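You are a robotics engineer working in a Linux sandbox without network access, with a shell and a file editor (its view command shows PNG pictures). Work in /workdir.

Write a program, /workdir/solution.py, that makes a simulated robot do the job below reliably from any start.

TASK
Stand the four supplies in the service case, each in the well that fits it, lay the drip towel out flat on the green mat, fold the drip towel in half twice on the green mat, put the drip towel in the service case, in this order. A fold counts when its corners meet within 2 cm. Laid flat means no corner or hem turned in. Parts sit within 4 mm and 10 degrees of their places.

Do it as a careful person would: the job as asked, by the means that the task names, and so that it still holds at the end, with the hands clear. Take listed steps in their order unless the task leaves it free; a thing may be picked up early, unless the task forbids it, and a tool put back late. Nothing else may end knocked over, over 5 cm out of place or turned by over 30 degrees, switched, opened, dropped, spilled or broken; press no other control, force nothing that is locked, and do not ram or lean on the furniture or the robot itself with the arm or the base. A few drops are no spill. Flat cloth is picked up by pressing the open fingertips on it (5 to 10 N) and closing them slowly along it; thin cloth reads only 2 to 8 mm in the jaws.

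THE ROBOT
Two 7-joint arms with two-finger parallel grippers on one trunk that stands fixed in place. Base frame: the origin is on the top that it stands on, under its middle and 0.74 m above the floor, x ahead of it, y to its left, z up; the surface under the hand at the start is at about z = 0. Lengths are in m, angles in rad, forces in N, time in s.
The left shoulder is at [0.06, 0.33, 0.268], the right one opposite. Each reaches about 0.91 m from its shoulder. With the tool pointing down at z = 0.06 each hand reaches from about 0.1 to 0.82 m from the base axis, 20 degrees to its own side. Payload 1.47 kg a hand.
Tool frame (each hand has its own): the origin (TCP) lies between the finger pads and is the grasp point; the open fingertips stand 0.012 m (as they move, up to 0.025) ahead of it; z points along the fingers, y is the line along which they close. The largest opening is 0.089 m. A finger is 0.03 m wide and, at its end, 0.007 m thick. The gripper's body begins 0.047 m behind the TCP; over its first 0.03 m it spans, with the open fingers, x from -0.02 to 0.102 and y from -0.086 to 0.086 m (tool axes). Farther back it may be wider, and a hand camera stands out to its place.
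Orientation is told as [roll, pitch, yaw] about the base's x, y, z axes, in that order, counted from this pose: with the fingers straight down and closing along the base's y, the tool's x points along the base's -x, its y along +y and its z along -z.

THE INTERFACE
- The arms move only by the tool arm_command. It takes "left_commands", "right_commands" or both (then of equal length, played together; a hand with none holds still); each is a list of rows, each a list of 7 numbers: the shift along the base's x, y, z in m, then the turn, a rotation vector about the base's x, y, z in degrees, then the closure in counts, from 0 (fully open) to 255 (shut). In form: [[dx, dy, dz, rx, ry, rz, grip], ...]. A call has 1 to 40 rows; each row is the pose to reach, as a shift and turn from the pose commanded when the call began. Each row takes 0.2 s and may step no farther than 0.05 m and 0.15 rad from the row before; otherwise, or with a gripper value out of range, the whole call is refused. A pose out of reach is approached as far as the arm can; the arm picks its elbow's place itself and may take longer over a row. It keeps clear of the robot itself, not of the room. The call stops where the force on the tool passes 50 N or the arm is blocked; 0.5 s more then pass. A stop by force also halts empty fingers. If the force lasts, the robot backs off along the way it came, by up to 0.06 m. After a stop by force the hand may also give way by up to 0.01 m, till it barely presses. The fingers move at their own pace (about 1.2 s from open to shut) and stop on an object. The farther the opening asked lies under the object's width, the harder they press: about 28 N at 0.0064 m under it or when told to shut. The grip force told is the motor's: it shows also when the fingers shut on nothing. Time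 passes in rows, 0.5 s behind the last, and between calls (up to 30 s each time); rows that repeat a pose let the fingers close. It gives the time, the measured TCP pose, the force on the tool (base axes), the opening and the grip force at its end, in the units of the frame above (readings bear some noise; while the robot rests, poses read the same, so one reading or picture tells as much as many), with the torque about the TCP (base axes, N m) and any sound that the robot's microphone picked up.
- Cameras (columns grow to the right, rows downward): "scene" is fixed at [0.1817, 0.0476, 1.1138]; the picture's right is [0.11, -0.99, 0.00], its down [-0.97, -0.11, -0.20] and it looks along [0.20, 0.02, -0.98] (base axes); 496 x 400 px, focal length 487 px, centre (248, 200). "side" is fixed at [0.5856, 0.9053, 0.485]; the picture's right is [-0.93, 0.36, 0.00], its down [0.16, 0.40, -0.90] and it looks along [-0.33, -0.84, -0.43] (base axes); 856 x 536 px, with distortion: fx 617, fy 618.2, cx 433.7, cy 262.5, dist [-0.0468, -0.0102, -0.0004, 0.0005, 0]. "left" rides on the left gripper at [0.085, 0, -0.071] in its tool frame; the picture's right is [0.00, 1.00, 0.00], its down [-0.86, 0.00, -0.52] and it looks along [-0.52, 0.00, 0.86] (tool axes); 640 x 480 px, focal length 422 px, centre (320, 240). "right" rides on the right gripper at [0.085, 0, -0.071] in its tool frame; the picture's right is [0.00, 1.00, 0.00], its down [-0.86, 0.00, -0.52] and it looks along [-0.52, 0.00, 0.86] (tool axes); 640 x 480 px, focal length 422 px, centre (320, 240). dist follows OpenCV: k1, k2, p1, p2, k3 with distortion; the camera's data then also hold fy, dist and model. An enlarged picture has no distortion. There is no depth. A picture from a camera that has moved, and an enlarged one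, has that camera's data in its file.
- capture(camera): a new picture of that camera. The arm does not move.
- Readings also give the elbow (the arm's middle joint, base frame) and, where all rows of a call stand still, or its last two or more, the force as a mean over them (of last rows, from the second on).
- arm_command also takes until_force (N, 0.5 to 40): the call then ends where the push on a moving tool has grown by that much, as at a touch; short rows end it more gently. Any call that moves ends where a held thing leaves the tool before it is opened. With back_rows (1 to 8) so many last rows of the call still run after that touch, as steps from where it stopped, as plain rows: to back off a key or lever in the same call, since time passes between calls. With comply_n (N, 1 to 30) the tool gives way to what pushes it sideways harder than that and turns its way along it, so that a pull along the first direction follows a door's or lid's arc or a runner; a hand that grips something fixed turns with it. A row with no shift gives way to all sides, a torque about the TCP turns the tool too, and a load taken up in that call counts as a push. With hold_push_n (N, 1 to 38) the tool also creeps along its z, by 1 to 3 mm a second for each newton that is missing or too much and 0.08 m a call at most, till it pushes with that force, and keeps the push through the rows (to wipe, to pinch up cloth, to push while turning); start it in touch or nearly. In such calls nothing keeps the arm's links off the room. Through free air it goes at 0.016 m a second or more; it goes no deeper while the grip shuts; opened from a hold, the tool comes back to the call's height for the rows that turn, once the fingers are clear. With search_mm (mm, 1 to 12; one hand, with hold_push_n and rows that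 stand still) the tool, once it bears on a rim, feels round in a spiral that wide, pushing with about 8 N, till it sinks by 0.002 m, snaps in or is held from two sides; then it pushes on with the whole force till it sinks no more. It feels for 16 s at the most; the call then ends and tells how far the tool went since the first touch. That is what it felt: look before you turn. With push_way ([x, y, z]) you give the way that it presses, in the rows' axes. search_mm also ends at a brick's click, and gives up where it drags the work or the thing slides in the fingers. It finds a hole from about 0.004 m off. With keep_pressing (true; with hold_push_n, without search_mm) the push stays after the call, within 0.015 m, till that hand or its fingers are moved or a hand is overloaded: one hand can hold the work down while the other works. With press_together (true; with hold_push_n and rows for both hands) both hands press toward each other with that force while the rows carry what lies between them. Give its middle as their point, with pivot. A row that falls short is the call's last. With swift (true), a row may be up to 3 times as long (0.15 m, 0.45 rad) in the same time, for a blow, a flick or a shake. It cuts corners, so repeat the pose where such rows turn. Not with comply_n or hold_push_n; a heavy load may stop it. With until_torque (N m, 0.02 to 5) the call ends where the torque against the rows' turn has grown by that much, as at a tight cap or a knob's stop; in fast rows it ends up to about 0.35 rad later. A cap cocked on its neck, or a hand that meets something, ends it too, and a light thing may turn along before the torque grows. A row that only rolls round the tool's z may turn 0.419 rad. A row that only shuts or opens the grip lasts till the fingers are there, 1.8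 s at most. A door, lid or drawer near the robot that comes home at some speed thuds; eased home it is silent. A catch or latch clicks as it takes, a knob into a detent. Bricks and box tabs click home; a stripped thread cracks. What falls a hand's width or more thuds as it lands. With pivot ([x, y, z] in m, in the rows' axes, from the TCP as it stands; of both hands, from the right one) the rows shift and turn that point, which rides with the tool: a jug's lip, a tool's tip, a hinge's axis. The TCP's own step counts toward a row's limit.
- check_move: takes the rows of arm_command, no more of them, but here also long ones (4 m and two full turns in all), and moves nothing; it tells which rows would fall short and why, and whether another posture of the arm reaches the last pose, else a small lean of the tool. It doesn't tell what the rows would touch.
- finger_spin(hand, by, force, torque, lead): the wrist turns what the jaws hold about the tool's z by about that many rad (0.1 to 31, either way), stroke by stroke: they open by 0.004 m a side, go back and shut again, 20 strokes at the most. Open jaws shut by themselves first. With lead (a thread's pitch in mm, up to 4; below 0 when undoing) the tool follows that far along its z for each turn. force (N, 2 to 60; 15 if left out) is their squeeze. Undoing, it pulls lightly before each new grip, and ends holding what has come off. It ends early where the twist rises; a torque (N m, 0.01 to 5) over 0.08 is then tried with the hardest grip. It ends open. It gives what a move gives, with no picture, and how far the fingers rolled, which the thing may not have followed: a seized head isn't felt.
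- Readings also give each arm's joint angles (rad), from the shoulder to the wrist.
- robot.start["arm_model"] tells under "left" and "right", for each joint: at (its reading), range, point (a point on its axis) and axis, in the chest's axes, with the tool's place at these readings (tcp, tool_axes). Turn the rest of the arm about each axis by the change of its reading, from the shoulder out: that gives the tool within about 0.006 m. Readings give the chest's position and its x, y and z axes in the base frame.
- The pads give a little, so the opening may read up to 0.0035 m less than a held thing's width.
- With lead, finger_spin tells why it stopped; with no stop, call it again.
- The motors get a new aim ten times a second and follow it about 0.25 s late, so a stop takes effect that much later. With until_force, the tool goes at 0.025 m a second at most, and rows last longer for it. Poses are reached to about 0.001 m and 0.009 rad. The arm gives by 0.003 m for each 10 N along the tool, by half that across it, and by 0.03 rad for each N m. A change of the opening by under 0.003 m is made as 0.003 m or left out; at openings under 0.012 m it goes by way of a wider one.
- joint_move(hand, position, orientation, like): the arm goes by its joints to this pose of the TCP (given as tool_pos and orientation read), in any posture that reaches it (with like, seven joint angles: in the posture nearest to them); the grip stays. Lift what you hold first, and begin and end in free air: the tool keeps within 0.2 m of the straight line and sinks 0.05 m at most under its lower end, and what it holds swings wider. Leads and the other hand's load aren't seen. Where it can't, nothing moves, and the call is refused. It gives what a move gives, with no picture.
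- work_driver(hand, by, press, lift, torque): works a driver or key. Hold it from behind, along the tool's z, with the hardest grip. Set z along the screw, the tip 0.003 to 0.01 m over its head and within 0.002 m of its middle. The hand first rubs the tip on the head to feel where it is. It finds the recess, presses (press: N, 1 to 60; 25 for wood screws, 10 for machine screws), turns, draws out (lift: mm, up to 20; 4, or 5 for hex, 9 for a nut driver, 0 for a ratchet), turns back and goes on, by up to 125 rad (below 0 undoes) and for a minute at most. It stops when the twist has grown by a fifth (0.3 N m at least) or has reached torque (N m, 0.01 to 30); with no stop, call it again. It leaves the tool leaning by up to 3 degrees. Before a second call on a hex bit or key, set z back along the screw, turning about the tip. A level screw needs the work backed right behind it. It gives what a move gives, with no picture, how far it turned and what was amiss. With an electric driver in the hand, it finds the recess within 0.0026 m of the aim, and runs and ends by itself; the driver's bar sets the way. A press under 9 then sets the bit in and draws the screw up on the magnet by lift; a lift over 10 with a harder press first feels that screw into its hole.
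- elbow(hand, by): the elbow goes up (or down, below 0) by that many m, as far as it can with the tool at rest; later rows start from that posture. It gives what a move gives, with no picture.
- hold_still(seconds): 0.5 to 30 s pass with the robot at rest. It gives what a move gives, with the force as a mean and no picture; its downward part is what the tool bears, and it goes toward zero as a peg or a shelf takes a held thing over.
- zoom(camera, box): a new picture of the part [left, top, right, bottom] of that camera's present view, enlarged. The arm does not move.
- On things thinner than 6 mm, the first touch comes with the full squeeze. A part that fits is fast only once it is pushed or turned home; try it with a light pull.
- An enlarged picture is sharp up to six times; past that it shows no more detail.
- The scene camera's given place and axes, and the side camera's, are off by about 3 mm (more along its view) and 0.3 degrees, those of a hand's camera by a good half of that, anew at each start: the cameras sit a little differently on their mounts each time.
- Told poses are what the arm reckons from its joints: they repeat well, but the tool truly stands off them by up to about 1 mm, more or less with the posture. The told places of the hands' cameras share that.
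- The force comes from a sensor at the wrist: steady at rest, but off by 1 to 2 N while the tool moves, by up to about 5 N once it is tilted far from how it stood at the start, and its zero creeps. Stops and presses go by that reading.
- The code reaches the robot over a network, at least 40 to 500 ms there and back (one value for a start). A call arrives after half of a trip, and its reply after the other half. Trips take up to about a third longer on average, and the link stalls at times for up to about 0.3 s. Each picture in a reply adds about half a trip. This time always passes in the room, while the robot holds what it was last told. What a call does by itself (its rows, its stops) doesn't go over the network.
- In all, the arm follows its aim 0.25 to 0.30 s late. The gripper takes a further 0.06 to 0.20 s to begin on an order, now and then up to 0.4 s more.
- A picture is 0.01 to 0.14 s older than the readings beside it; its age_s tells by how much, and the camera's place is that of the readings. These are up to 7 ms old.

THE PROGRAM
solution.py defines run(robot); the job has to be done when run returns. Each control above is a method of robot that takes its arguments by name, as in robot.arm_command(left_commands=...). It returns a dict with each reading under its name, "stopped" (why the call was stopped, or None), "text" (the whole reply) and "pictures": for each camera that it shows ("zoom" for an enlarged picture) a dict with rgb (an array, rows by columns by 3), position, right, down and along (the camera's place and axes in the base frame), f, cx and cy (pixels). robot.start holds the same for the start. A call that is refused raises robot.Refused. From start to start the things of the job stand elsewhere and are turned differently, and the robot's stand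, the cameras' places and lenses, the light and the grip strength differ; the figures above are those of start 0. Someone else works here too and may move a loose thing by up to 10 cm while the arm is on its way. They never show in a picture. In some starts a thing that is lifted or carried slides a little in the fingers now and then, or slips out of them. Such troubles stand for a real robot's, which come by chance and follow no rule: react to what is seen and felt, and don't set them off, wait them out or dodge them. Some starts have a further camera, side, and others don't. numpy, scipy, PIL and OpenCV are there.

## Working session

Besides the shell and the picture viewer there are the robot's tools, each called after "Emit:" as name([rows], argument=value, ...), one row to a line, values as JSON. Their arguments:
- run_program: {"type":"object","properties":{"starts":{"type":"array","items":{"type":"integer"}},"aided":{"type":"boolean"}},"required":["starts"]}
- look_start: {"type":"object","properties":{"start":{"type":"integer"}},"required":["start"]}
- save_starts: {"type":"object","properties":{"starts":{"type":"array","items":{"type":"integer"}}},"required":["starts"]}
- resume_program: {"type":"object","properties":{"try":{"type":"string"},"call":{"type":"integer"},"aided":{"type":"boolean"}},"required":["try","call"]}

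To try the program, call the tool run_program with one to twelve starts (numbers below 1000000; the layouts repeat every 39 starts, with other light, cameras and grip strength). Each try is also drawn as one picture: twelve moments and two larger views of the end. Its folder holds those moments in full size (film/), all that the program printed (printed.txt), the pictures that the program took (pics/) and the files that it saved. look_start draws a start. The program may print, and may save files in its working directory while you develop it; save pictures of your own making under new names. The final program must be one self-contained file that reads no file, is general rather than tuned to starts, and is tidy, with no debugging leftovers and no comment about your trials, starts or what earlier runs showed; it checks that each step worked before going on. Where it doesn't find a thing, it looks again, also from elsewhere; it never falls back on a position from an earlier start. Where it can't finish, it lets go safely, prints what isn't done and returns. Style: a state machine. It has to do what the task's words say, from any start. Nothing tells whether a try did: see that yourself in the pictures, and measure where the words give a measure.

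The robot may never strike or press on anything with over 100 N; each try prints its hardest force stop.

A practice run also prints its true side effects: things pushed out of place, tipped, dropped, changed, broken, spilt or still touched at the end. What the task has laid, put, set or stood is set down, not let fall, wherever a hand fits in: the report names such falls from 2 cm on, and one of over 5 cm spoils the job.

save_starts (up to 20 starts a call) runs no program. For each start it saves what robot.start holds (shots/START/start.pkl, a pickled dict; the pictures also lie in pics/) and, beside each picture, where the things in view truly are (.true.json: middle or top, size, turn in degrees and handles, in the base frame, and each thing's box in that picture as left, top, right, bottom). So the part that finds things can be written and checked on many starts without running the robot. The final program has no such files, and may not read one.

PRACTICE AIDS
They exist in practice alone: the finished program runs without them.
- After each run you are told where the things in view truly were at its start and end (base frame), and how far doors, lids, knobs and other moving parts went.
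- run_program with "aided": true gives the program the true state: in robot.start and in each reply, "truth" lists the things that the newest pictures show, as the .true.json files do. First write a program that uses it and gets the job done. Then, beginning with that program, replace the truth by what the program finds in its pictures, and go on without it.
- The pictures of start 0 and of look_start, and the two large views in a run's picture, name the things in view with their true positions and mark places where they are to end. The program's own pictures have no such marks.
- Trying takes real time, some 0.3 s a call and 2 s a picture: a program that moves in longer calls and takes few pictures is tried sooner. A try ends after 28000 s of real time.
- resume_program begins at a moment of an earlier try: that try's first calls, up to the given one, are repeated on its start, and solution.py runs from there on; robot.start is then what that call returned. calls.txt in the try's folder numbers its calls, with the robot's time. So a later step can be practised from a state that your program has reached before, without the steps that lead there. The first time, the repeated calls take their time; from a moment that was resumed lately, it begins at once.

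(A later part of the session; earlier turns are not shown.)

```bash
cd /workdir; cat src/f_supplies.py
```

```text
# ---------------------------------------------------------------- the case and the supplies

FLOOR = 0.004                     # height of the floors of the supply tray, the case and its wells
RIM = 0.02                        # height of the wells' rims
CASE_SIZE = vec(0.204, 0.256)
CASE_MIDDLE = vec(0.0, 0.1006)    # the case's own axes begin at the row of wells, and x runs along it
COMPARTMENT_MIDDLE = vec(0.0, 0.1246)
COMPARTMENT_SIZE = vec(0.196, 0.199)
ROUND = 12                        # turns at which a round thing may be taken
GREEN, PURPLE, RED = ((-1, 1, 0), (0, 1, -1)), ((1, -1, 0), (0, -1, 1)), ((1, -2, 1), (1, 0, -1))


def block(size, low, high, centre=(0.0, 0.0)):
    return Solid(ring(size, low, centre), ring(size, high, centre))


def flask(width, shoulder, neck, top):
    return Model([Solid(ring(width, 0), ring(width, shoulder), ring(0.0163, neck)), block(0.0161, neck, top)])


class Supply(NamedTuple):
    name: str
    model: Model
    width: float                  # between the fingers
    symmetry: int                 # the number of turns about its axis in which it looks the same
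    tint: tuple                   # weights of red, green and blue; its colour makes both sums high
    spot: tuple                   # size and height of the coloured part
    least_score: float            # its edges match at least this well where it truly is
    grip: float                   # height of the fingertips over its foot
    well_size: object
    well_x: float

    def turns(self):
        return np.arange(self.symmetry) * 2 * np.pi / self.symmetry

    def slides(self, shift, spin):
        return slides(shift, spin * (self.symmetry != ROUND))

    def height(self):
        return self.model.solids[-1].spots[:, 2].max()

    def well(self, case):
        return case.times(upright(vec(self.well_x, 0, FLOOR), 0.0))

    def grasp(self, pitch):
        """The tool's pose in the supply's axes; with a pitch above zero the hand camera rises over it."""
        return tool(vec(0, 0, self.grip + 0.025 * np.cos(pitch) + 0.015 * abs(np.sin(pitch))), 0.0, (pitch, 0.0))

    def in_hand(self, grasp, room):
        """Points on the supply and on the hand round it, in the tool's axes."""
        return np.vstack([hand_points(self.width + room), grasp.local(self.model.solids[0].spots)])


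SUPPLIES = (
    Supply("power bridge",
           Model([block((0.052, 0.012), 0, 0.029), Solid(ring((0.018, 0.0023), 0.029), ring((0.008, 0.0023), 0.0374))]),
           0.012, 2, GREEN, (0.0017, 0.04), 0.42, 0.018, (0.0541, 0.0143), 0.0638),
    Supply("test strip tub", Model([block((0.0235, 0.0235), 0, 0.047), block((0.0245, 0.0245), 0.047, 0.055)]),
           0.025, 4, PURPLE, (0.005, 0.029), 0.32, 0.029, (0.0262, 0.0262), 0.011),
    Supply("dye dropper", flask(0.021, 0.043, 0.049, 0.063),
           0.021, ROUND, RED, (0.006, 0.032), 0.41, 0.029, 0.0229, -0.0297),
    Supply("inhibitor bottle", flask(0.028, 0.048, 0.0555, 0.07),
           0.028, ROUND, GREEN, (0.008, 0.044), 0.4, 0.029, 0.0298, -0.0726))
WALLS = Model([block((0.004, CASE_SIZE[1]), 0, 0.03, CASE_MIDDLE + (x, 0)) for x in (-0.1, 0.1)]
              + [block((CASE_SIZE[0], 0.004), 0, 0.03, CASE_MIDDLE + (0, y)) for y in (-0.126, 0.126)])
WELL_RIMS = [ring(supply.well_size, RIM, (supply.well_x, 0)) for supply in SUPPLIES]
WELLS = Model([block((0.196, 0.0485), 0, RIM, (0, 0.0008))], WELL_RIMS)
CASE = Model(WALLS.solids + WELLS.solids, WELL_RIMS)


def footprint(pose, middle, size):
    return Square(pose.place(at(middle, 0))[:2], heading(pose.R[:, 0]), size)


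def case_guesses(view, waiting):
    """Poses at which the picture shows a dark box with a lighter strip, and dark holes for the waiting supplies."""
    cell, points = 2 * MAP_CELL, map_points(RIM)[::2, ::2]
    light = view.sample(blur(np.log(np.float32(view.rgb).mean(2) + 40), 1), points)
    light = np.where(view.sees(points), light, np.median(light[view.sees(points)]))
    offsets, empty, found = np.moveaxis(np.mgrid[-60:61, -60:61], 0, -1) * cell, len(waiting) / len(SUPPLIES), []
    for angle in np.radians(np.arange(0, 360, 4)):
        local = Square(vec(0, 0), angle, CASE_SIZE).local(offsets) + CASE_MIDDLE
        outside, holes = Square(CASE_MIDDLE, 0.0, CASE_SIZE).beyond(local), np.zeros(local.shape[:2], bool)
        for supply in waiting:
            holes |= Square(vec(supply.well_x, 0), 0.0, supply.well_size * vec(0.7, 0.7)).beyond(local) < 0
        head = (outside < 0) & (local[..., 1] < 0.023)
        parts = (((outside > 0.004) & (outside < 0.018), 1), ((outside < 0) & (local[..., 1] > 0.03), -1), (holes, -empty),
                 (head & (outside < -0.004) & ~holes, 0.3 + 0.7 * empty), (head & (outside > -0.006), 0.3 * (empty - 1)))
        scores = cv2.filter2D(light, -1, np.float32(sum(weight * part / max(part.sum(), 1) for part, weight in parts)))
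        centre = points[np.unravel_index(scores.argmax(), scores.shape)][:2]
        found.append((scores.max(), angle, Square(centre, angle, CASE_SIZE).place(*-CASE_MIDDLE)))
    return [upright(at(origin, 0), angle) for _, angle, origin in sorted(found, key=lambda f: -f[0])[:4]]


def colour_spots(view, supply, others):
    """Points at which the picture shows spots of the supply's colour, the clearest first."""
    size, height = supply.spot
    sigma = size * view.focal / view.eye[2]
    tint = blur((np.log(np.float32(view.rgb) + 30) @ np.float32(supply.tint).T).min(2), sigma).clip(-0.05)
    spots = (tint - cv2.morphologyEx(tint, cv2.MORPH_OPEN, np.ones((int(6 * sigma),) * 2))) * view.clear
    rows, columns = np.nonzero((spots == ndimage.maximum_filter(spots, 21)) & (spots > 0.07))
    order = np.argsort(-spots[rows, columns])
    points = [at(point, height) for point in view.on_plane(np.column_stack([columns, rows])[order], height)]
    return [point for point in points if not any(other.hides(view.eye, point[None], 0.003)[0] for other in others)]


def find_supply(view, supply, last, others):
    """The supply where it was last seen, or else at a spot of its colour; it has no score if it is at neither."""
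    if last:
        found = last.fitted([view], supply.slides(0.004, 0.05), others)
        if found.score > supply.least_score:
            return found
    yaws = [0.0] if supply.symmetry == ROUND else np.arange(0, 2 * np.pi / supply.symmetry, 0.3)
    for spot in colour_spots(view, supply, [other for other in others if other.model is not CASE])[:4]:
        found = best_of(Thing(supply.model, upright(at(spot, FLOOR), yaw)).fitted([view], supply.slides(0.013, 0.2), others)
                        for yaw in yaws).fitted([view], supply.slides(0.008, 0.05), others)
        if found.score > supply.least_score:
            return found
    return best_of([])


def hand_points(opening):
    """Points on the fingers, the gripper's body and its camera, in the tool's axes."""
    fingers = [(x, side * (opening / 2 + y), z) for x in (-0.015, 0, 0.015) for side in (-1, 1)
               for z, thickness in ((0.024, 0.007), (0.01, 0.009), (-0.005, 0.012), (-0.02, 0.02), (-0.035, 0.03))
               for y in (0, thickness)]
    body = [(x, y, -0.047) for x in (-0.02, 0.02) for y in np.linspace(-0.06, 0.06, 7)]
    return np.array(fingers + body + [(x, y, -0.047) for x in np.linspace(0.06, 0.105, 4) for y in (-0.02, 0, 0.02)])


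# ---------------------------------------------------------------- standing the supplies

PITCHES = (0.0, 0.25, -0.2, 0.5, 0.75, -0.45)
APPROACH_ROOM = 0.016             # the jaws open this much wider than a supply to come down round it
RELEASE_ROOM = 0.008
CARRY_LOW, CARRY_HIGH = 0.038, 0.083      # a supply is lifted this far to clear the case, or the other supplies
COCKED = 0.003                    # a supply whose top is this much too high does not stand home
CLOSE_LOOK = 0.075
ABOVE = 0.13
LOOKOUTS = ((0.03, 0.37, 0.46), (0.13, 0.33, 0.36), (-0.04, 0.33, 0.38), (0.08, 0.22, 0.38), (0.08, 0.5, 0.38))
FARTHEST_SHOVE = 0.16             # the case is sought no farther than this from where it was last seen
CASE_SCORE = 0.46                 # the case's edges match at least this well where it truly is


class Transfer(NamedTuple):
    """A supply's way to its well: the tool's pose in its axes, at both ends, and how high it is carried."""
    grasp: Pose
    pick: Pose
    place: Pose
    lift: float

    def to_supply(self):
        return [self.place.raised(ABOVE), self.pick.raised(ABOVE), self.pick.raised(CLOSE_LOOK)]

    def to_well(self):
        return [self.pick.raised(self.lift), self.place.raised(self.lift), self.place.raised(RIM - FLOOR + 0.008)]

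    def way_out(self):
        return [self.place.raised(CLOSE_LOOK), self.place.raised(ABOVE).toward(self.pick.raised(ABOVE), 0.5)]

    def waypoints(self):
        return ([self.place.raised(ABOVE), self.place.raised(CLOSE_LOOK)] + self.to_supply() + [self.pick]
                + self.to_well() + [self.place] + self.way_out())


class SupplyWork:
    """Finds the case and the supplies, and stands them in their wells with the left hand."""

    def __init__(self, body):
        self.body = body
        self.case = None
        self.things = {}
        self.seated = set()

    def others(self, supply):
        return [Thing(CASE, self.case)] + [thing for name, thing in self.things.items() if name != supply.name]

    def waiting(self):
        return [supply for supply in SUPPLIES if supply.name not in self.seated]

    def lookouts(self, mat, first):
        """Pictures of the table to the left of the mat, from one place after another."""
        for ahead, left, height in np.roll(LOOKOUTS, -first, 0):
            aim = mat.place(ahead, left)
            eye = at(aim + vec(max(0.0, 0.4 - aim[0]), -0.04), height)
            self.body.go_to("left", [camera_pose(eye, at(aim, 0), vec(x, y)) for y in (-1, 1) for x in (0, -0.5, 0.5)])
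            if self.body.opening("left") < 0.085:
                self.body.grip(["left"], 0)
            yield self.body.picture("left")

    def seated_in(self, case):
        return {supply.name: Thing(supply.model, supply.well(case)) for supply in SUPPLIES if supply.name in self.seated}

    def locate_case(self, view):
        """Finds the case in the picture, if it is there; the seated supplies go where it goes."""
        def near(pose, shift):
            return Thing(CASE, pose).fitted([view], slides(shift, 7.5 * shift), {**self.things, **self.seated_in(pose)}.values())

        found = near(self.case, 0.004) if self.case else best_of([])
        if found.score < CASE_SCORE + 0.1:
            found = best_of([found] + [near(guess, 0.008) for guess in case_guesses(view, self.waiting())
                                       if not self.case or norm(guess.p - self.case.p) < FARTHEST_SHOVE])
        dbg('case', found)
        if found.score < CASE_SCORE:
            return False
        self.case = found.pose
        self.things.update(self.seated_in(self.case))
        return True

    def survey(self, mat, first):
        """Looks till it has seen the case and the supplies that still wait, or has looked everywhere."""
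        things = None
        for view in self.lookouts(mat, first):
            if things is None and self.locate_case(view):
                things = {name: self.things[name] for name in self.seated}
            for supply in self.waiting()[::-1]:
                if things is not None and supply.name not in things:
                    found = find_supply(view, supply, self.things.get(supply.name), [Thing(CASE, self.case), *things.values()])
                    dbg('found', supply.name, found)
                    if found.score:
                        things[supply.name] = found
            if things and len(things) == len(SUPPLIES):
                break
        if things is None:
            raise Setback("the service case is not in view")
        self.things = things

    def obstacles(self):
        """Balls that stand for the case and for the supplies."""
        return {"case": footprint(self.case, CASE_MIDDLE, CASE_SIZE).wall_balls(0.03),
                **{name: thing.balls(0.003) for name, thing in self.things.items()}}

    def compartment(self):
        return footprint(self.case, COMPARTMENT_MIDDLE, COMPARTMENT_SIZE)

    def clearance(self, supply, poses, points):
        cloud = np.vstack([pose.place(points) for pose in poses])
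        return min(other.distance(cloud) for other in self.others(supply))

    def transfer(self, supply, grasp, pick, place):
        """The transfer on which the supply is carried as low as it can be."""
        low = subdivide({"left": [pick.raised(CARRY_LOW), place.raised(CARRY_LOW)]}, 0.008, 0.1)["left"]
        clear = self.clearance(supply, low, supply.in_hand(grasp, 0.0)) > 0.007
        return Transfer(grasp, pick, place, CARRY_LOW if clear else CARRY_HIGH)

    def tool_poses(self, supply, pose, grasp, room):
        """The tool poses that hold the supply at this pose with the hand clear of other things, the easiest first."""
        arm, found = self.body.arms["left"], []
        for turned in supply.turns():
            held = pose.spun(turned).times(grasp)
            if self.clearance(supply, [held, held.raised(0.02)], hand_points(supply.width + room)) > 0.001:
                q = arm.postures(held, self.body.joints("left"))
                if len(q):
                    found.append((np.percentile(arm.strain(q, arm.balls(q)), 15), held))
        return sorted((option for option in found if option[0] < UNFIT), key=lambda option: option[0])

    def transfers(self, supply):
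        """Plans by which to move the supply to its well, each with its transfer."""
        standing, options = self.things[supply.name].pose, []
        for pitch in PITCHES:
            places = self.tool_poses(supply, supply.well(self.case), supply.grasp(pitch), RELEASE_ROOM)
            options += [(strain + 1.5 * pitch ** 2 - 0.1 * pitch, pitch, place) for strain, place in places[:2]]
            if options and min(option[0] for option in options) < 0.1:
                break
        for _, pitch, place in sorted(options, key=lambda option: option[0]):
            grasp = supply.grasp(pitch)
            picks = sorted(self.tool_poses(supply, standing, grasp, APPROACH_ROOM + 0.004),
                           key=lambda option: option[0] + norm(rotvec_between(option[1].R, place.R)))
            for _, pick in picks[:3]:
                transfer = self.transfer(supply, grasp, pick, place)
                dbg('transfer option', pitch)
                yield self.body.plan({"left": [transfer.waypoints()]}), transfer
        yield NO_PLAN, None

    def sight_well(self, supply, place):
        """Looks at the well from close by; returns the tool pose that seats the supply."""
        self.body.run({"left": [place.raised(CLOSE_LOOK)]}, 0.02)
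        hiding = [Thing(WALLS, self.case), *self.things.values()]
        case = Thing(WELLS, self.case).fitted([self.body.picture("left")], slides(0.006, 0.03), hiding)
        dbg('well look', supply.name, case)
        if case.score < 0.4:
            raise Setback("the service case is no longer there")
        place, self.case = case.pose.times(self.case.inverse()).times(place), case.pose
        return place

    def sight_supply(self, supply, transfer):
        """Looks at the supply from close by; returns the tool pose that takes it."""
        self.body.run({"left": transfer.to_supply()}, 0.03)
        view, others = self.body.picture("left"), self.others(supply)
        expected = Thing(supply.model, transfer.pick.times(transfer.grasp.inverse()))
        seen = best_of(expected.fitted([view], supply.slides(shift, 0.1), others) for shift in (0.005, 0.012))
        dbg('close look', supply.name, seen)
        if seen.score < supply.least_score:
            self.things[supply.name] = find_supply(view, supply, None, others)
            if not self.things[supply.name].score:
                del self.things[supply.name]
            raise Setback(f"the {supply.name} is no longer there")
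        self.things[supply.name] = seen
        return seen.pose.times(transfer.grasp)

    def holds(self, supply):
        return self.body.grips["left"] == SHUT and -0.005 < self.body.opening("left") - supply.width < 0.003

    def take(self, supply, pick):
        if self.body.move({"left": [pick.raised(0.055), pick]}, 0.01, until_force=5.0):
            raise Setback(f"the hand met something on its way to the {supply.name}")
        self.body.grip(["left"], SHUT)
        if not self.holds(supply):
            raise Setback(f"the {supply.name} is not squarely in the fingers")

    def seat(self, supply, place):
        """Lowers the held supply into its well, feeling for it if it meets the rim; tells if it is down."""
        body = self.body
        body.move({"left": [place.raised(-0.006)]}, 0.0022, until_force=4.0)
        dbg('lowered', round(body.pose("left").p[2] - place.p[2], 4))
        if body.pose("left").p[2] > place.p[2] + 0.004 and self.holds(supply):
            body.grip(["left"], SHUT, SHUT, hold_push_n=9.0, search_mm=4.0, push_way=[0, 0, -1])
            dbg('searched', body.pose("left").p - place.p)
        return body.pose("left").p[2] < place.p[2] + 0.008 and self.holds(supply)

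    def release(self, supply, grasp):
        body = self.body
        self.things[supply.name] = Thing(supply.model, body.pose("left").times(grasp.inverse()).at_height(FLOOR))
        body.grip(["left"], closure(supply.width + RELEASE_ROOM))
        body.run({"left": [body.pose("left").raised(0.045)]}, 0.015)

    def stands_home(self, supply, held):
        """Feels for the top of the supply that was let go at this pose; if it stands cocked, takes it again."""
        body, top = self.body, held.raised(supply.height() - supply.grip)
        body.run({"left": [top.raised(0.025)]}, 0.015)
        body.grip(["left"], SHUT)
        touched = body.move({"left": [top.raised(-0.005)]}, 0.0025, until_force=4.0)
        excess = body.pose("left").p[2] - top.p[2]
        dbg('top', touched and touched[:60], round(excess, 4))
        body.run({"left": [top.raised(0.025)]}, 0.015)
        body.grip(["left"], closure(supply.width + RELEASE_ROOM))
        if excess > COCKED:
            self.take(supply, held)
        return bool(touched) and excess <= COCKED

    def set_aside(self, supply, transfer):
        """Stands the held supply on the floor of the compartment, or else where it stood, to take it afresh."""
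        body, spot = self.body, transfer.place.shifted(self.case.R @ at(COMPARTMENT_MIDDLE - (supply.well_x, 0), 0))
        if (self.clearance(supply, [spot], supply.in_hand(transfer.grasp, APPROACH_ROOM)) < 0.01
                or body.plan({"left": [[body.pose("left"), spot.raised(CARRY_HIGH), spot]]}, held=["left"]) is NO_PLAN):
            spot = transfer.pick
        height = spot.p[2] + CARRY_HIGH
        body.move({"left": [body.pose("left").at_height(height), spot.at_height(height), spot.raised(0.02)]}, 0.025)
        body.move({"left": [spot.raised(-0.012)]}, 0.003, until_force=4.0)
        self.release(supply, transfer.grasp)

    def stand(self, supply):
        """Moves one supply to its well."""
        body = self.body
        plan, transfer = handiest(self.transfers(supply), 1.5)
        body.enter(plan)
        body.grips["left"] = closure(supply.width + APPROACH_ROOM)
        transfer = transfer._replace(place=self.sight_well(supply, transfer.place))
        transfer = transfer._replace(pick=self.sight_supply(supply, transfer))
        self.take(supply, transfer.pick)
        if not body.move({"left": transfer.to_well()}, 0.02) and self.seat(supply, transfer.place):
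            held = body.pose("left").at_height(transfer.place.p[2])
            self.release(supply, transfer.grasp)
            if self.stands_home(supply, held):
                self.seated.add(supply.name)
                body.move({"left": transfer.way_out()})
                return
        if self.holds(supply):
            self.set_aside(supply, transfer)
        raise Setback(f"the {supply.name} did not go into its well")
```

```bash
cd /workdir; sed -n 1,270p src/g_towel.py
```

```text
# ---------------------------------------------------------------- the towel's shape

TOWEL = 0.313                     # side of the towel
STRIP_SIZE = vec(0.159, 0.316)    # the towel folded once, and twice
FOLDED_SIZE = vec(0.16, 0.16)
SCRAP_TRAY = vec(0.095, 0.103)    # a tray of the towel's colour
CORNER_BERTH = 0.058              # pinches keep this far from the corners, which would stay creased
NARROWEST_HOLD = 0.112            # least distance between the two hands
WIDEST_HOLD = 0.215
WIDEST_SWING = np.radians(125)    # turned farther, the arms would cross
FLIP_GAIN = 0.2                   # a towel laid on its other face comes to lie smoother
HEM_LINE = 3.1                    # a hem lying on the towel is this much sharper than the weave
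HEM_INSET = 0.013
HEM_OPENING = 0.044


class Pinch(NamedTuple):
    """Where to take the cloth, the line along which the fingers close, and their opening."""
    point: np.ndarray
    way: np.ndarray
    opening: float
    splay: float = 0.0            # extra lean of the wrist away from the other hand
    rake: float = 0.0             # more of that, only while the cloth is taken
    slack: float = 0.003          # the hand then comes this much nearer, as taut cloth pulls out of the grip

    def yaws(self):
        return [heading(self.way) + sense * np.pi / 2 for sense in (1, -1)]


class Hold(NamedTuple):
    """Pinches for both hands, and how they swing round to lay the towel, perhaps on its other face."""
    cost: float
    pinches: tuple
    swing: float
    flips: bool
    one_hem: bool


class Shape:
    """The towel as it lies, with places along its rim and how unlike a bare hem each is."""
    STRIDE = 4

    def __init__(self, outline, relief):
        self.outline, self.relief = outline, relief
        points, stride = outline.points, self.STRIDE
        self.points = ndimage.uniform_filter1d(points, 4 * stride + 1, axis=0, mode="wrap")[::stride]
        chords = np.roll(points, -2 * stride, 0) - np.roll(points, 2 * stride, 0)
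        self.inward = np.array([perp(unit(chord)) for chord in chords[::stride]])
        heights = relief(self.points[:, None] + vec(0.008, 0.015, 0.025, 0.035, 0.045)[:, None] * self.inward[:, None])
        excess = np.clip(heights - 0.0032, 0, 0.012) / 0.004
        self.thickness = ndimage.uniform_filter1d(excess @ vec(0.3, 0.3, 0.2, 0.15, 0.05), 3, mode="wrap")
        corners = np.reshape(outline.tips(), (-1, 2))
        berth = np.linalg.norm(self.points[:, None] - corners, axis=2).min(1, initial=TOWEL)
        bend = np.abs(outline.bends(0.016))[::stride]
        self.costs = (self.thickness + np.clip((CORNER_BERTH - berth) / 0.012, 0, None) ** 2
                      + 4 * np.clip(bend - 0.2, 0, None) ** 2)

    def pinch(self, index, inset=HEM_INSET):
        return Pinch(self.points[index] + inset * self.inward[index], self.inward[index], HEM_OPENING)

    def single_pinches(self, insets):
        """Pinches that lie apart at each of these distances from the rim, the best first."""
        chosen = []
        for index in np.argsort(self.costs):
            if all(norm(self.points[index] - self.points[other]) > 0.04 for other in chosen):
                chosen.append(index)
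        pinches = [self.pinch(index, inset) for inset in insets for index in chosen[:6]]
        return [pinch for pinch in pinches if self.outline.covers(pinch.point + HEM_INSET * pinch.way)]

    def holds(self, facing):
        """Unlike pairs of pinches by which to hang the towel and lay it toward `facing`, the best first."""
        count, found, chosen = len(self.points), [], []
        sites = np.flatnonzero(self.costs < 2.5)
        for i, j in itertools.permutations(sites, 2):
            span, steps = norm(self.points[j] - self.points[i]), (j - i) % count
            if not (NARROWEST_HOLD < span < WIDEST_HOLD and steps < count / 2):
                continue
            between = np.arange(i, i + steps) % count
            inward = perp(unit(self.points[j] - self.points[i]))
            bow = np.abs((self.points[between] - self.points[i]) @ inward).max()
            cost = self.costs[i] + self.costs[j] + self.thickness[between].mean() + 10 * max(0, 0.195 - span)
            cost += np.clip((bow - 0.012) / 0.015, 0, 1.5)
            for flips in (False, True):
                swing = wrap(facing - heading(inward) + flips * np.pi)
                if abs(swing) < WIDEST_SWING:
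                    found.append((cost + 0.15 * swing ** 2 - FLIP_GAIN * flips, i, j, swing, flips, bow < 0.02))
        for cost, i, j, swing, flips, one_hem in sorted(found):
            key = np.r_[self.points[i], self.points[j], flips]
            if all(np.abs(key - other).max() > 0.028 for other in chosen):
                chosen.append(key)
                yield Hold(cost, (self.pinch(i), self.pinch(j)), swing, flips, one_hem)

    def middle_pinch(self, across, sense, inset, opening):
        """A pinch midway along one of the two sides that run along `across`.

        What the side lacks of the towel's length is taken to lie in its bumps.
        """
        centre, outward = self.outline.box.centre, sense * perp(across)
        a, b = ((self.outline.points - centre) @ np.array([across, outward]).T).T
        side = np.median(b[(b > 0) & (np.abs(a) < 0.025)])
        band = np.abs(b - side + 0.028) < 0.014
        low, high = np.median(a[band & (a < 0)]), np.median(a[band & (a > 0)])
        line = centre + np.linspace(low + 0.008, high - 0.008, 60)[:, None] * across + (side - 0.028) * outward
        heights = self.relief(line)
        bumps = np.clip(heights - np.median(heights) - 0.001, 0, 0.012).reshape(2, -1) ** 2
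        share = (bumps[1].sum() - bumps[0].sum()) / (bumps.sum() + 2e-5)
        lack = TOWEL - (high - low)
        middle = (low + high) / 2 + (share * lack / 2 if 0 < lack < 0.04 else 0.0)
        dbg('middle', round(high - low, 4), round(share, 2))
        return Pinch(centre + middle * across + (side - inset) * outward, across, opening)


# ---------------------------------------------------------------- handling the towel

PINCH_FORCE = 7.0
HOVER = 0.13
TOUCH = 0.031                     # tool height at which half-open fingertips are just off the table
DOUBLE_LOOP = (0.0031, 0.0075)    # a loop of doubled cloth reads this in the jaws; a bunch reads more
LIFTED = 0.075
LAID = 0.046                      # tool height at which held cloth is let go
NEAREST_LAY = 0.24                # least x at which the hands lay cloth down
PAST_EDGE = 0.27                  # this far ahead of the mat's middle, cloth hangs clear of the table
TRAIL = 0.07                      # towed cloth turns like a trailer of this length
STRETCH = 0.012                   # each hand moves this far out as the open towel lands, to draw it smooth
OVER_WALL = 0.088                 # tool height at which towed cloth crosses the case's wall


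class Stage(NamedTuple):
    """A waypoint of held cloth: the hold's middle, the share of its swing done, the wrists' lean, the hands' spread."""
    middle: np.ndarray
    height: float
    share: float = 1.0
    lean: np.ndarray = vec(0, 0)
    stretch: float = 0.0


def tips(point, height, yaw, lean):
    """The tool pose whose fingertips are over the point."""
    return tool(at(point + 0.02 * lean, height), yaw, lean)


def pinning(pose, way, openings):
    """The pose, and the poses that keep the rear fingertip in its place while the other one opens along `way`."""
    sense = np.sign(pose.R[:2, 1] @ way)
    return [pose] + [pose.shifted(pose.R @ vec(0, sense * (opening - openings[0]) / 2,
                                               finger_reach(openings[0]) - finger_reach(opening))) for opening in openings]


def hoist(middle, target, top, lean=vec(0, 0)):
    """Stages that lift the cloth and swing it round on the way to hang over `target`."""
    return [Stage(middle, 0.19, 0.0)] + [
        Stage(middle + share * (target - middle), min(top, 0.19 + 0.45 * share), share, share * lean)
        for share in np.linspace(0.2, 1, 5)]


def draw_down(start, end, depth, height=LAID, lead=0.0, stretch=0.0):
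    """Stages that draw cloth hanging `depth` deep from over `start` down to `end`; the wrists lead by an angle."""
    way = unit(end - start)
    return [Stage(start + 0.65 * (end - start), height + 0.2 * depth, 1, min(max(lead, 0), 0.6) * way),
            Stage(start + 0.93 * (end - start), height + 0.01, 1, lead * way), Stage(end, height, 1, lead * way, stretch)]


def tow(start, outward, tray, way):
    """Stages that tow cloth round a bend and over a wall into the tray; each share is the cloth's turn in rad.

    If the way leads toward the supplies, the wrist leans back from them at the end.
    """
    back = 0.35 * min(0.0, way @ perp(along(tray.angle)))
    gate, end = tray.centre - 0.16 * way, tray.centre + 0.062 * way
    pull = 0.45 * norm(gate - start)
    bend = BPoly(np.array([start, start + pull * outward, gate - pull * way, gate])[:, None], (0, 1))
    points = np.vstack([bend(np.linspace(0, 1, 25)[1:]), np.linspace(gate, end, 16)[1:]])
    stages, tail = [], start - TRAIL * outward
    for point in points:
        tail = point - TRAIL * unit(point - tail)
        height = np.interp(norm(point - end), (0, 0.04, 0.13, 0.22, 0.3), (0.04, 0.05, OVER_WALL, OVER_WALL, 0.065))
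        lean = np.interp(norm(point - end), (0.03, 0.15), (back, 0)) * way
        stages.append(Stage(point, height, wrap(heading(point - tail) - heading(outward)), lean))
    return stages[2::3]


class TowelWork:
    """Looks at the towel and handles it."""

    def __init__(self, body):
        self.body = body
        self.mat = None
        self.scrap_tray = None

    def watch(self, centre):
        """The hands step aside and look at the table round `centre`."""
        body = self.body
        for hand in sorted(HANDS, key=lambda h: -SIDE[h] * (body.pose(h).p[1] - centre[1])):
            side = SIDE[hand]
            eyes = [vec(0.4, centre[1] + side * out, 0.5) for out in (0.18, 0.28, 0.38, 0.48, 0.1)]
            body.go_to(hand, [camera_pose(eye, at(centre, 0) + vec(0, side * 0.03, 0), vec(0, -side))
                              for eye in eyes])
        if min(body.opening(hand) for hand in HANDS) < 0.085:
            body.grip(HANDS, 0)
        return body.pictures(HANDS)

    def step_aside(self, hand):
        side, place = SIDE[hand], vec(0.42, SIDE[hand] * 0.52, 0.36)
        if norm(self.body.pose(hand).p - place) > 0.01:
            self.body.go_to(hand, [tool(place, side * yaw, vec(-0.3, side * 0.3)) for yaw in (1.6, 2.4)])

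    def align_cameras(self, overview):
        """Looks at the mat from several sides with each hand, to learn just how the cameras sit."""
        body = self.body
        centre = find_mat([overview]).centre
        body.keep_near(centre)
        looks = {hand: [view] for hand, view in zip(HANDS, self.watch(centre))}
        for hand, side in SIDE.items():
            self.step_aside(OTHER[hand])
            for eye, aim, tops in (((0.06, 0.03, 0.44), (0.0, -0.03), ((0, 1), (0.5, 1), (1, 0.5))),
                                   ((0.07, 0.0, 0.31), (0.07, 0.0), ((1, 0), (1, 0.4), (-1, 0)))):
                mirror = vec(1, side, 1)
                body.go_to(hand, [camera_pose(at(centre, 0) + mirror * eye, at(centre + mirror[:2] * aim, 0),
                                              mirror[:2] * top) for top in tops])
                looks[hand].append(body.picture(hand))
        body.mounts, self.mat = calibrate(looks, find_mat([looks[hand][0] for hand in HANDS]))

    def outline(self, views):
        patch, seen = colour_map(views, yellow, 0.003)
        cells = map_points(0)[..., :2]
        patch &= self.mat.local(cells)[..., 0] < self.mat.size[0] / 2 + 0.035
        patch = ndimage.binary_fill_holes(patch)
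        score, tray = find_box(patch, SCRAP_TRAY)
        if score > 0.68 and self.mat.beyond(tray.centre) > 0.03:
            self.scrap_tray = tray
            self.body.obstacles["scrap tray"] = tray.wall_balls(0.025)
        if self.scrap_tray:
            patch &= self.scrap_tray.beyond(cells) > 0.01
        patch = patch.astype(np.uint8)
        core = largest_blob(cv2.morphologyEx(patch, cv2.MORPH_OPEN, disc(0.01)))
        if core.sum() * MAP_CELL ** 2 < 0.012:
            raise Setback("the towel is not in view")
        blob = largest_blob(patch & cv2.dilate(core, disc(0.022)))
        dbg('survey', views)
        return Outline(blob), seen[cv2.dilate(blob, disc(0.005)) > 0].all()

    def find_towel(self, centre):
        for _ in range(3):
            views = self.watch(centre)
            outline, whole = self.outline(views)
            if whole:
                break
            centre = outline.centre
        return Shape(outline, Relief(views, self.mat, outline.points))

    def lane(self):
        """How far left of the mat's middle to lay the open towel: clear of the case, and where both hands reach."""
        half = self.mat.size[1] / 2
        room = min(half, self.mat.local(self.body.obstacles["case"][:, :2])[:, 1].min() - 0.015)
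        spare = max(0.0, (room + half - TOWEL) / 2 - 0.02)
        return np.clip(-self.mat.centre[1], (room - half) / 2 - spare, (room - half) / 2 + spare)

    def carry_paths(self, pinches, stages, swing, eases=(0.5, 1.0)):
        """For each hand, the ways to come down on its pinch, carry it through the stages, and leave."""
        middle = np.mean([pinch.point for pinch in pinches.values()], axis=0)
        choices = {hand: [] for hand in pinches}
        for hand, pinch in pinches.items():
            span, elbow_room = norm(pinch.point - middle), self.body.arms[hand].elbow_room
            splay = pinch.splay + (np.clip(6 * (0.1 - span), 0, 0.26) if span else 0.0)
            narrow = splay > 0.1
            for ease, yaw in itertools.product(eases, pinch.yaws()):
                lean = (splay + pinch.rake) * unit(pinch.point - middle) + (not narrow) * ease * elbow_room(pinch.point)
                most = 0.28 + pinch.splay + pinch.rake
                lean = np.clip(lean @ perp(pinch.way), -most, most) * perp(pinch.way)
```

```bash
cd /workdir; sed -n 270,520p src/g_towel.py
```

```text
                lean = np.clip(lean @ perp(pinch.way), -most, most) * perp(pinch.way)
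                path = [tips(pinch.point, z, yaw, lean) for z in (HOVER, TOUCH + 0.015 * norm(lean), LIFTED)]
                for stage in stages:
                    out = along(heading(pinch.point - middle) + stage.share * swing)
                    point = stage.middle + max(span - pinch.slack + stage.stretch, 0) * out
                    room = ease * elbow_room(point)
                    room = 2 * (room @ perp(out)) * perp(out) if narrow else room
                    lean = stage.lean + (splay + (1 - stage.share) * pinch.rake) * out + room
                    path.append(tips(point, stage.height, yaw + stage.share * swing, lean))
                back = path[-1].shifted(-0.035 * path[-1].R[:, 2])
                choices[hand].append(path + [back, back.at_height(HOVER)])
        return choices

    def lay_stages(self, middle, depth, end, slant=0.0, lean=0.59, **landing):
        """Stages that hang the towel past the table's edge and draw it in, till the hold is at `end`.

        Its hem thus slides up over the edge, and no corner lands on its tip and tucks under.
        """
        end = max(end[0], NEAREST_LAY - self.mat.centre[0]), end[1]
        far = self.mat.place(PAST_EDGE, end[1] + np.tan(slant) * (PAST_EDGE - end[0]))
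        top, lean = depth + 0.045, -lean * along(self.mat.angle)
        return (hoist(middle, far, top, lean) + [Stage(far, top - 0.075, 1, lean)]
                + draw_down(far, self.mat.place(*end), depth, **landing))

    def plan_lay(self, pinches, swing, depth, end, slant=0.0, **landing):
        stages = self.lay_stages((pinches[0].point + pinches[1].point) / 2, depth, end, slant, **landing)
        leftward = perp(along(self.mat.angle - swing))
        pinches = dict(zip(HANDS, sorted(pinches, key=lambda pinch: -pinch.point @ leftward)))
        return self.body.plan(self.carry_paths(pinches, stages, wrap(swing + slant))), pinches

    def touch_down(self, paths):
        """Lowers the hands to the cloth, the last part by feel."""
        if self.body.move({hand: [path[0].raised(0.022)] for hand, path in paths.items()}, 0.025):
            raise Setback("a hand met something on its way to the towel")
        self.body.move(paths, 0.005, until_force=8.0)

    def pinch_up(self, plan, pinches):
        """Presses the fingertips on the cloth, closes them, and lifts it a little."""
        body, grip = self.body, closure(max(pinch.opening for pinch in pinches.values()))
        body.grips.update(dict.fromkeys(pinches, grip))
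        self.touch_down(plan.leg(1, 2, pinches))
        body.grip(pinches, *[grip] * 4, SHUT, SHUT, hold_push_n=PINCH_FORCE)
        body.haul(plan.leg(2, 3, pinches), 0.025)
        dbg('pinched', list(pinches))
        self.check_hold(pinches)

    def check_hold(self, hands):
        if min(self.body.opening(hand) for hand in hands) < 0.0007:
            raise Setback("the towel is not in the fingers")

    def bring(self, plan):
        """Takes the pinched cloth through the air and draws it down."""
        self.body.haul(plan.leg(2, -6))
        dbg('hung', list(plan.paths))
        self.body.haul(plan.leg(-6, -2), 0.03)

    def let_go(self, plan):
        dbg('letgo', list(plan.paths))
        self.body.grip(plan.paths, closure(0.03))
        self.body.run(plan.leg(-2, None), 0.025, tolerance=0.04)

    def turn_out(self):
        """Strokes out the hem that the hands have just laid; in each, one finger pins the cloth and the other sweeps."""
        body, way = self.body, along(self.mat.angle)
        left, right = (body.pose(hand).p[:2] for hand in HANDS)
        choices = {}
        for hand in HANDS:
            out = SIDE[hand] * unit(left - right)
            pin = (left + right) / 2 + np.clip(norm(left - right) / 2, 0.09, 0.1) * out + 0.042 * way
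            ease = np.clip(body.arms[hand].elbow_room(pin) @ out, -0.28, 0.28)
            choices[hand] = [[tips(pin - run * way, z, yaw, lean * out + tilt * way) for run, z in
                              ((0, HOVER), (0, TOUCH + 0.002 + 0.015 * abs(lean)), (0.044, 0.02), (0.044, HOVER))]
                             for lean, tilt in ((ease, 0.0), (ease, 0.12), (ease / 2 + 0.1, 0.12))
                             for yaw in Pinch(pin, way, 0).yaws()]
        plan = body.plan(choices, bias=0.4)
        dbg('turn out', plan.cost)
        if plan is NO_PLAN:
            return
        body.enter(plan)
        body.grips.update(dict.fromkeys(HANDS, closure(0.008)))
        self.touch_down(plan.leg(1, 2))
        dbg('pinned')
        openings = [0.008] * 4 + list(np.linspace(0.008, FULL_OPENING, 11)) + [FULL_OPENING]
        rows = {hand: pinning(body.pose(hand), -way, openings) for hand in HANDS}
        body.command(rows, [closure(opening) for opening in openings], hold_push_n=2.5)
        dbg('swept')
        body.move({hand: [body.pose(hand).at_height(HOVER)] for hand in HANDS}, 0.03)

    def carry(self, plan, pinches):
        self.body.enter(plan)
        self.pinch_up(plan, pinches)
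        self.bring(plan)
        self.let_go(plan)

    def draw_out(self, shape, tray):
        """Hangs the towel from one hand and draws it onto the mat, so that a corner trails behind.

        In the tray both fingers are set well on the cloth, as one on the bare floor would shove the case.
        """
        things = np.vstack(list(self.body.obstacles.values()))[:, :2]
        insets = (0.06, 0.075, 0.045) if tray.beyond(shape.outline.centre) < 0 else (HEM_INSET, 0.045, 0.075)
        for pinch, hand in itertools.product(shape.single_pinches(insets), HANDS[::-1]):
            if SIDE[hand] * pinch.point[1] < -0.2 or np.linalg.norm(things - pinch.point, axis=1).min() < 0.04:
                continue
            self.step_aside(OTHER[hand])
            paths = []
            for slant, left in ((0.42, -0.08), (0.2, -0.02), (-0.42, 0.05), (0.2, -0.1)):
                stages = self.lay_stages(pinch.point, 0.35, (-0.13, self.lane() + left), slant, 0.75)
                swing = wrap(self.mat.angle + slant - heading(pinch.way))
                paths += self.carry_paths({hand: pinch}, stages, swing)[hand]
            plan = self.body.plan({hand: paths}, bias=0.25)
            if plan is not NO_PLAN:
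                dbg('act draw', [pinch])
                return self.carry(plan, {hand: pinch})
        raise Setback("neither hand reaches the towel")

    def spread(self, shape, worst):
        """Hangs the towel from both hands and lays it on the mat; returns the hold, if one is good enough."""
        lane = self.lane()
        for hold in itertools.islice(shape.holds(self.mat.angle), 10):
            if hold.cost > worst:
                break
            middle = (hold.pinches[0].point + hold.pinches[1].point) / 2
            aside = 0.6 * (middle - shape.outline.centre) @ perp(along(self.mat.angle - hold.swing))
            ends = ([((-0.115, lane + np.clip(aside, -0.04, 0.04)), 0.0)] if hold.one_hem
                    else [((-0.11, lane - 0.06), 0.35), ((-0.1, lane + 0.01), 0.0)])
            splays = (0.0, 0.2) if norm(middle - hold.pinches[0].point) > 0.075 else (0.0,)
            plan, pinches = handiest(
                self.plan_lay([pinch._replace(splay=splay) for pinch in hold.pinches], hold.swing, TOWEL, *end,
                              stretch=STRETCH) for splay in splays for end in ends)
            dbg('spread plan', round(hold.cost, 2), 'FT'[int(hold.one_hem)] + 'nf'[hold.flips], round(np.degrees(hold.swing)), round(plan.cost, 1))
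            if plan is not NO_PLAN:
                dbg('act spread', pinches.values())
                self.carry(plan, pinches)
                if hold.one_hem and hold.flips:
                    self.turn_out()
                return hold
        return None

    def fold_once(self, shape):
        """Lifts the flat towel by its middle line and lays it doubled, the fold toward the robot.

        Far to the right it is laid nearer and a little turned, so that both hands reach it for the next fold.
        """
        angle, lane = shape.outline.box.angle, self.lane()
        remote = max(0.0, -0.12 - self.mat.place(0.0, lane)[1])
        pinches = [shape.middle_pinch(along(angle), sense, 0.022, 0.034) for sense in (1, -1)]
        plan, pinches = handiest(
            self.plan_lay(pinches, self.mat.angle - angle, TOWEL / 2, (-0.06 - 0.35 * remote, lane + 0.13 * remote + left),
                          -1.6 * remote, height=0.035) for left in (0.0, -0.02, 0.02))
        dbg('act fold', pinches.values())
        self.carry(plan, pinches)

    def fold_again(self, shape):
        """Lifts the doubled towel by its middle line and lays it down in four layers.

        The hand on the first fold raises a ridge in both layers; the other hand closes on that ridge.
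        The wrists lead as it is laid, since a sharp bend at the fingers would shift the layers.
        """
        body, angle = self.body, shape.outline.box.angle
        near = shape.middle_pinch(perp(along(angle)), 1, 0.012, 0.034)._replace(slack=-0.002)
        far = shape.middle_pinch(perp(along(angle)), -1, 0.028, 0.05)._replace(slack=-0.002, rake=0.17)

        def lays(lead):
            for left, sense in itertools.product((0.0, 0.06, -0.06, 0.03, 0.09), (1, -1)):
                yield self.plan_lay([near, far], self.mat.angle - angle + sense * np.pi / 2, TOWEL / 2, (0.035, left),
                                    height=0.04, lead=lead)

        plan, pinches = handiest((handiest(lays(lead), 5.5) for lead in (0.7, 0.5)), 10.0)
        dbg('act fold2', pinches.values())
        first, second = sorted(HANDS, key=lambda hand: pinches[hand].point[0])
        body.enter(plan)
        self.pinch_up(plan, {first: pinches[first]})
        if not self.holds_all_layers(first):
            body.run(plan.leg(1, 2, [first]), 0.025)
            self.pinch_up(plan, {first: pinches[first]})
        for lift, opening, press in ((0.0, 0.05, {}), (0.025, 0.05, {}), (0.0, 0.044, {"hold_push_n": 4.0})):
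            if lift:
                body.haul({first: [body.pose(first).raised(lift)]}, 0.025)
            body.grip([second], closure(opening))
            body.haul(plan.leg(1, 2, [second]), 0.025)
            dbg('ridge', [second])
            body.grip([second], *[closure(opening)] * 3 * len(press), SHUT, **press)
            dbg('pinched', [second])
            if self.holds_all_layers(second):
                break
        self.check_hold(HANDS)
        self.bring(plan)
        self.let_go(plan)

    def holds_all_layers(self, hand):
        return DOUBLE_LOOP[0] < self.body.opening(hand) < DOUBLE_LOOP[1]

    def stow(self, shape, tray, inset):
        """Takes the folded towel by its last fold and tows it in over a wall of the compartment."""
        body, inward = self.body, along(shape.outline.box.angle)
        pinch = Pinch(shape.middle_pinch(perp(inward), 1, inset, 0.0).point, inward, inset + 0.014)
        ways = sorted((along(tray.angle + quarter * np.pi / 2) for quarter in (0, 2, -1)),
                      key=lambda way: -way @ along(self.mat.angle + 1.8))
        self.step_aside("right")
        aside, tilt = at(-inward * pinch.opening / 2, 0), turn(-0.1 * at(perp(inward), 0))
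        paths = [[Pose(pose.p + aside, tilt @ pose.R) for pose in path[:2]] + path[2:] for way in ways[:2] for path in
                 self.carry_paths({"left": pinch}, tow(pinch.point, -inward, tray, way), 1.0, (0, 0.5, 1))["left"]]
        walls = body.obstacles.pop("case")
        plan = body.plan({"left": paths}, bias=0.3)
        body.obstacles["case"] = walls
        dbg('act stow', [pinch])
        body.enter(plan)
        body.grips["left"] = closure(pinch.opening)
        self.touch_down(plan.leg(1, 2))
        self.scoop(pinch)
        dbg('pinched', ['left'])
        if self.holds_all_layers("left"):
            body.haul(plan.leg(2, 3), 0.025)
        if not self.holds_all_layers("left"):
            raise Setback("the fingers did not catch all layers cleanly")
        body.haul(plan.leg(3, -2), 0.03)
        self.let_go(plan)

    def scoop(self, pinch):
        """Closes the left hand on a folded edge; it follows its fingers, so the one on the cloth pins all layers."""
        body = self.body
        openings = [pinch.opening] * 4 + list(np.linspace(pinch.opening, 0.014, 7)) + [0.0] * 3
        rows = [body.pose("left").shifted(at(pinch.way * (pinch.opening - opening) / 2, 0)) for opening in openings]
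        body.command({"left": rows[:1] + rows}, [closure(opening) for opening in openings], hold_push_n=6.0)

    def lies_in(self, tray):
        """Looks down on the compartment, and tells if the towel lies folded within its walls."""
        aim = at(tray.centre, 0)
        self.body.go_to("left", [camera_pose(aim + vec(ahead, 0, 0.42), aim, vec(x, y))
                                 for ahead in (0.03, 0.09) for y in (-1, 1) for x in (0, -0.5, 0.5)])
        self.body.grip(["left"], 0)
        view = self.body.picture("left")
        outline, whole = self.outline([view])
        dbg('lies in', whole, tray.beyond(outline.points).max(), outline.box.size, outline.area / TOWEL ** 2, sharpest_line(view, outline))
        return (whole and tray.beyond(outline.points).max() < 0.009 and outline.fills(FOLDED_SIZE, 0.012, 0.0125, 0.0105)
                and sharpest_line(view, outline) < HEM_LINE)
```

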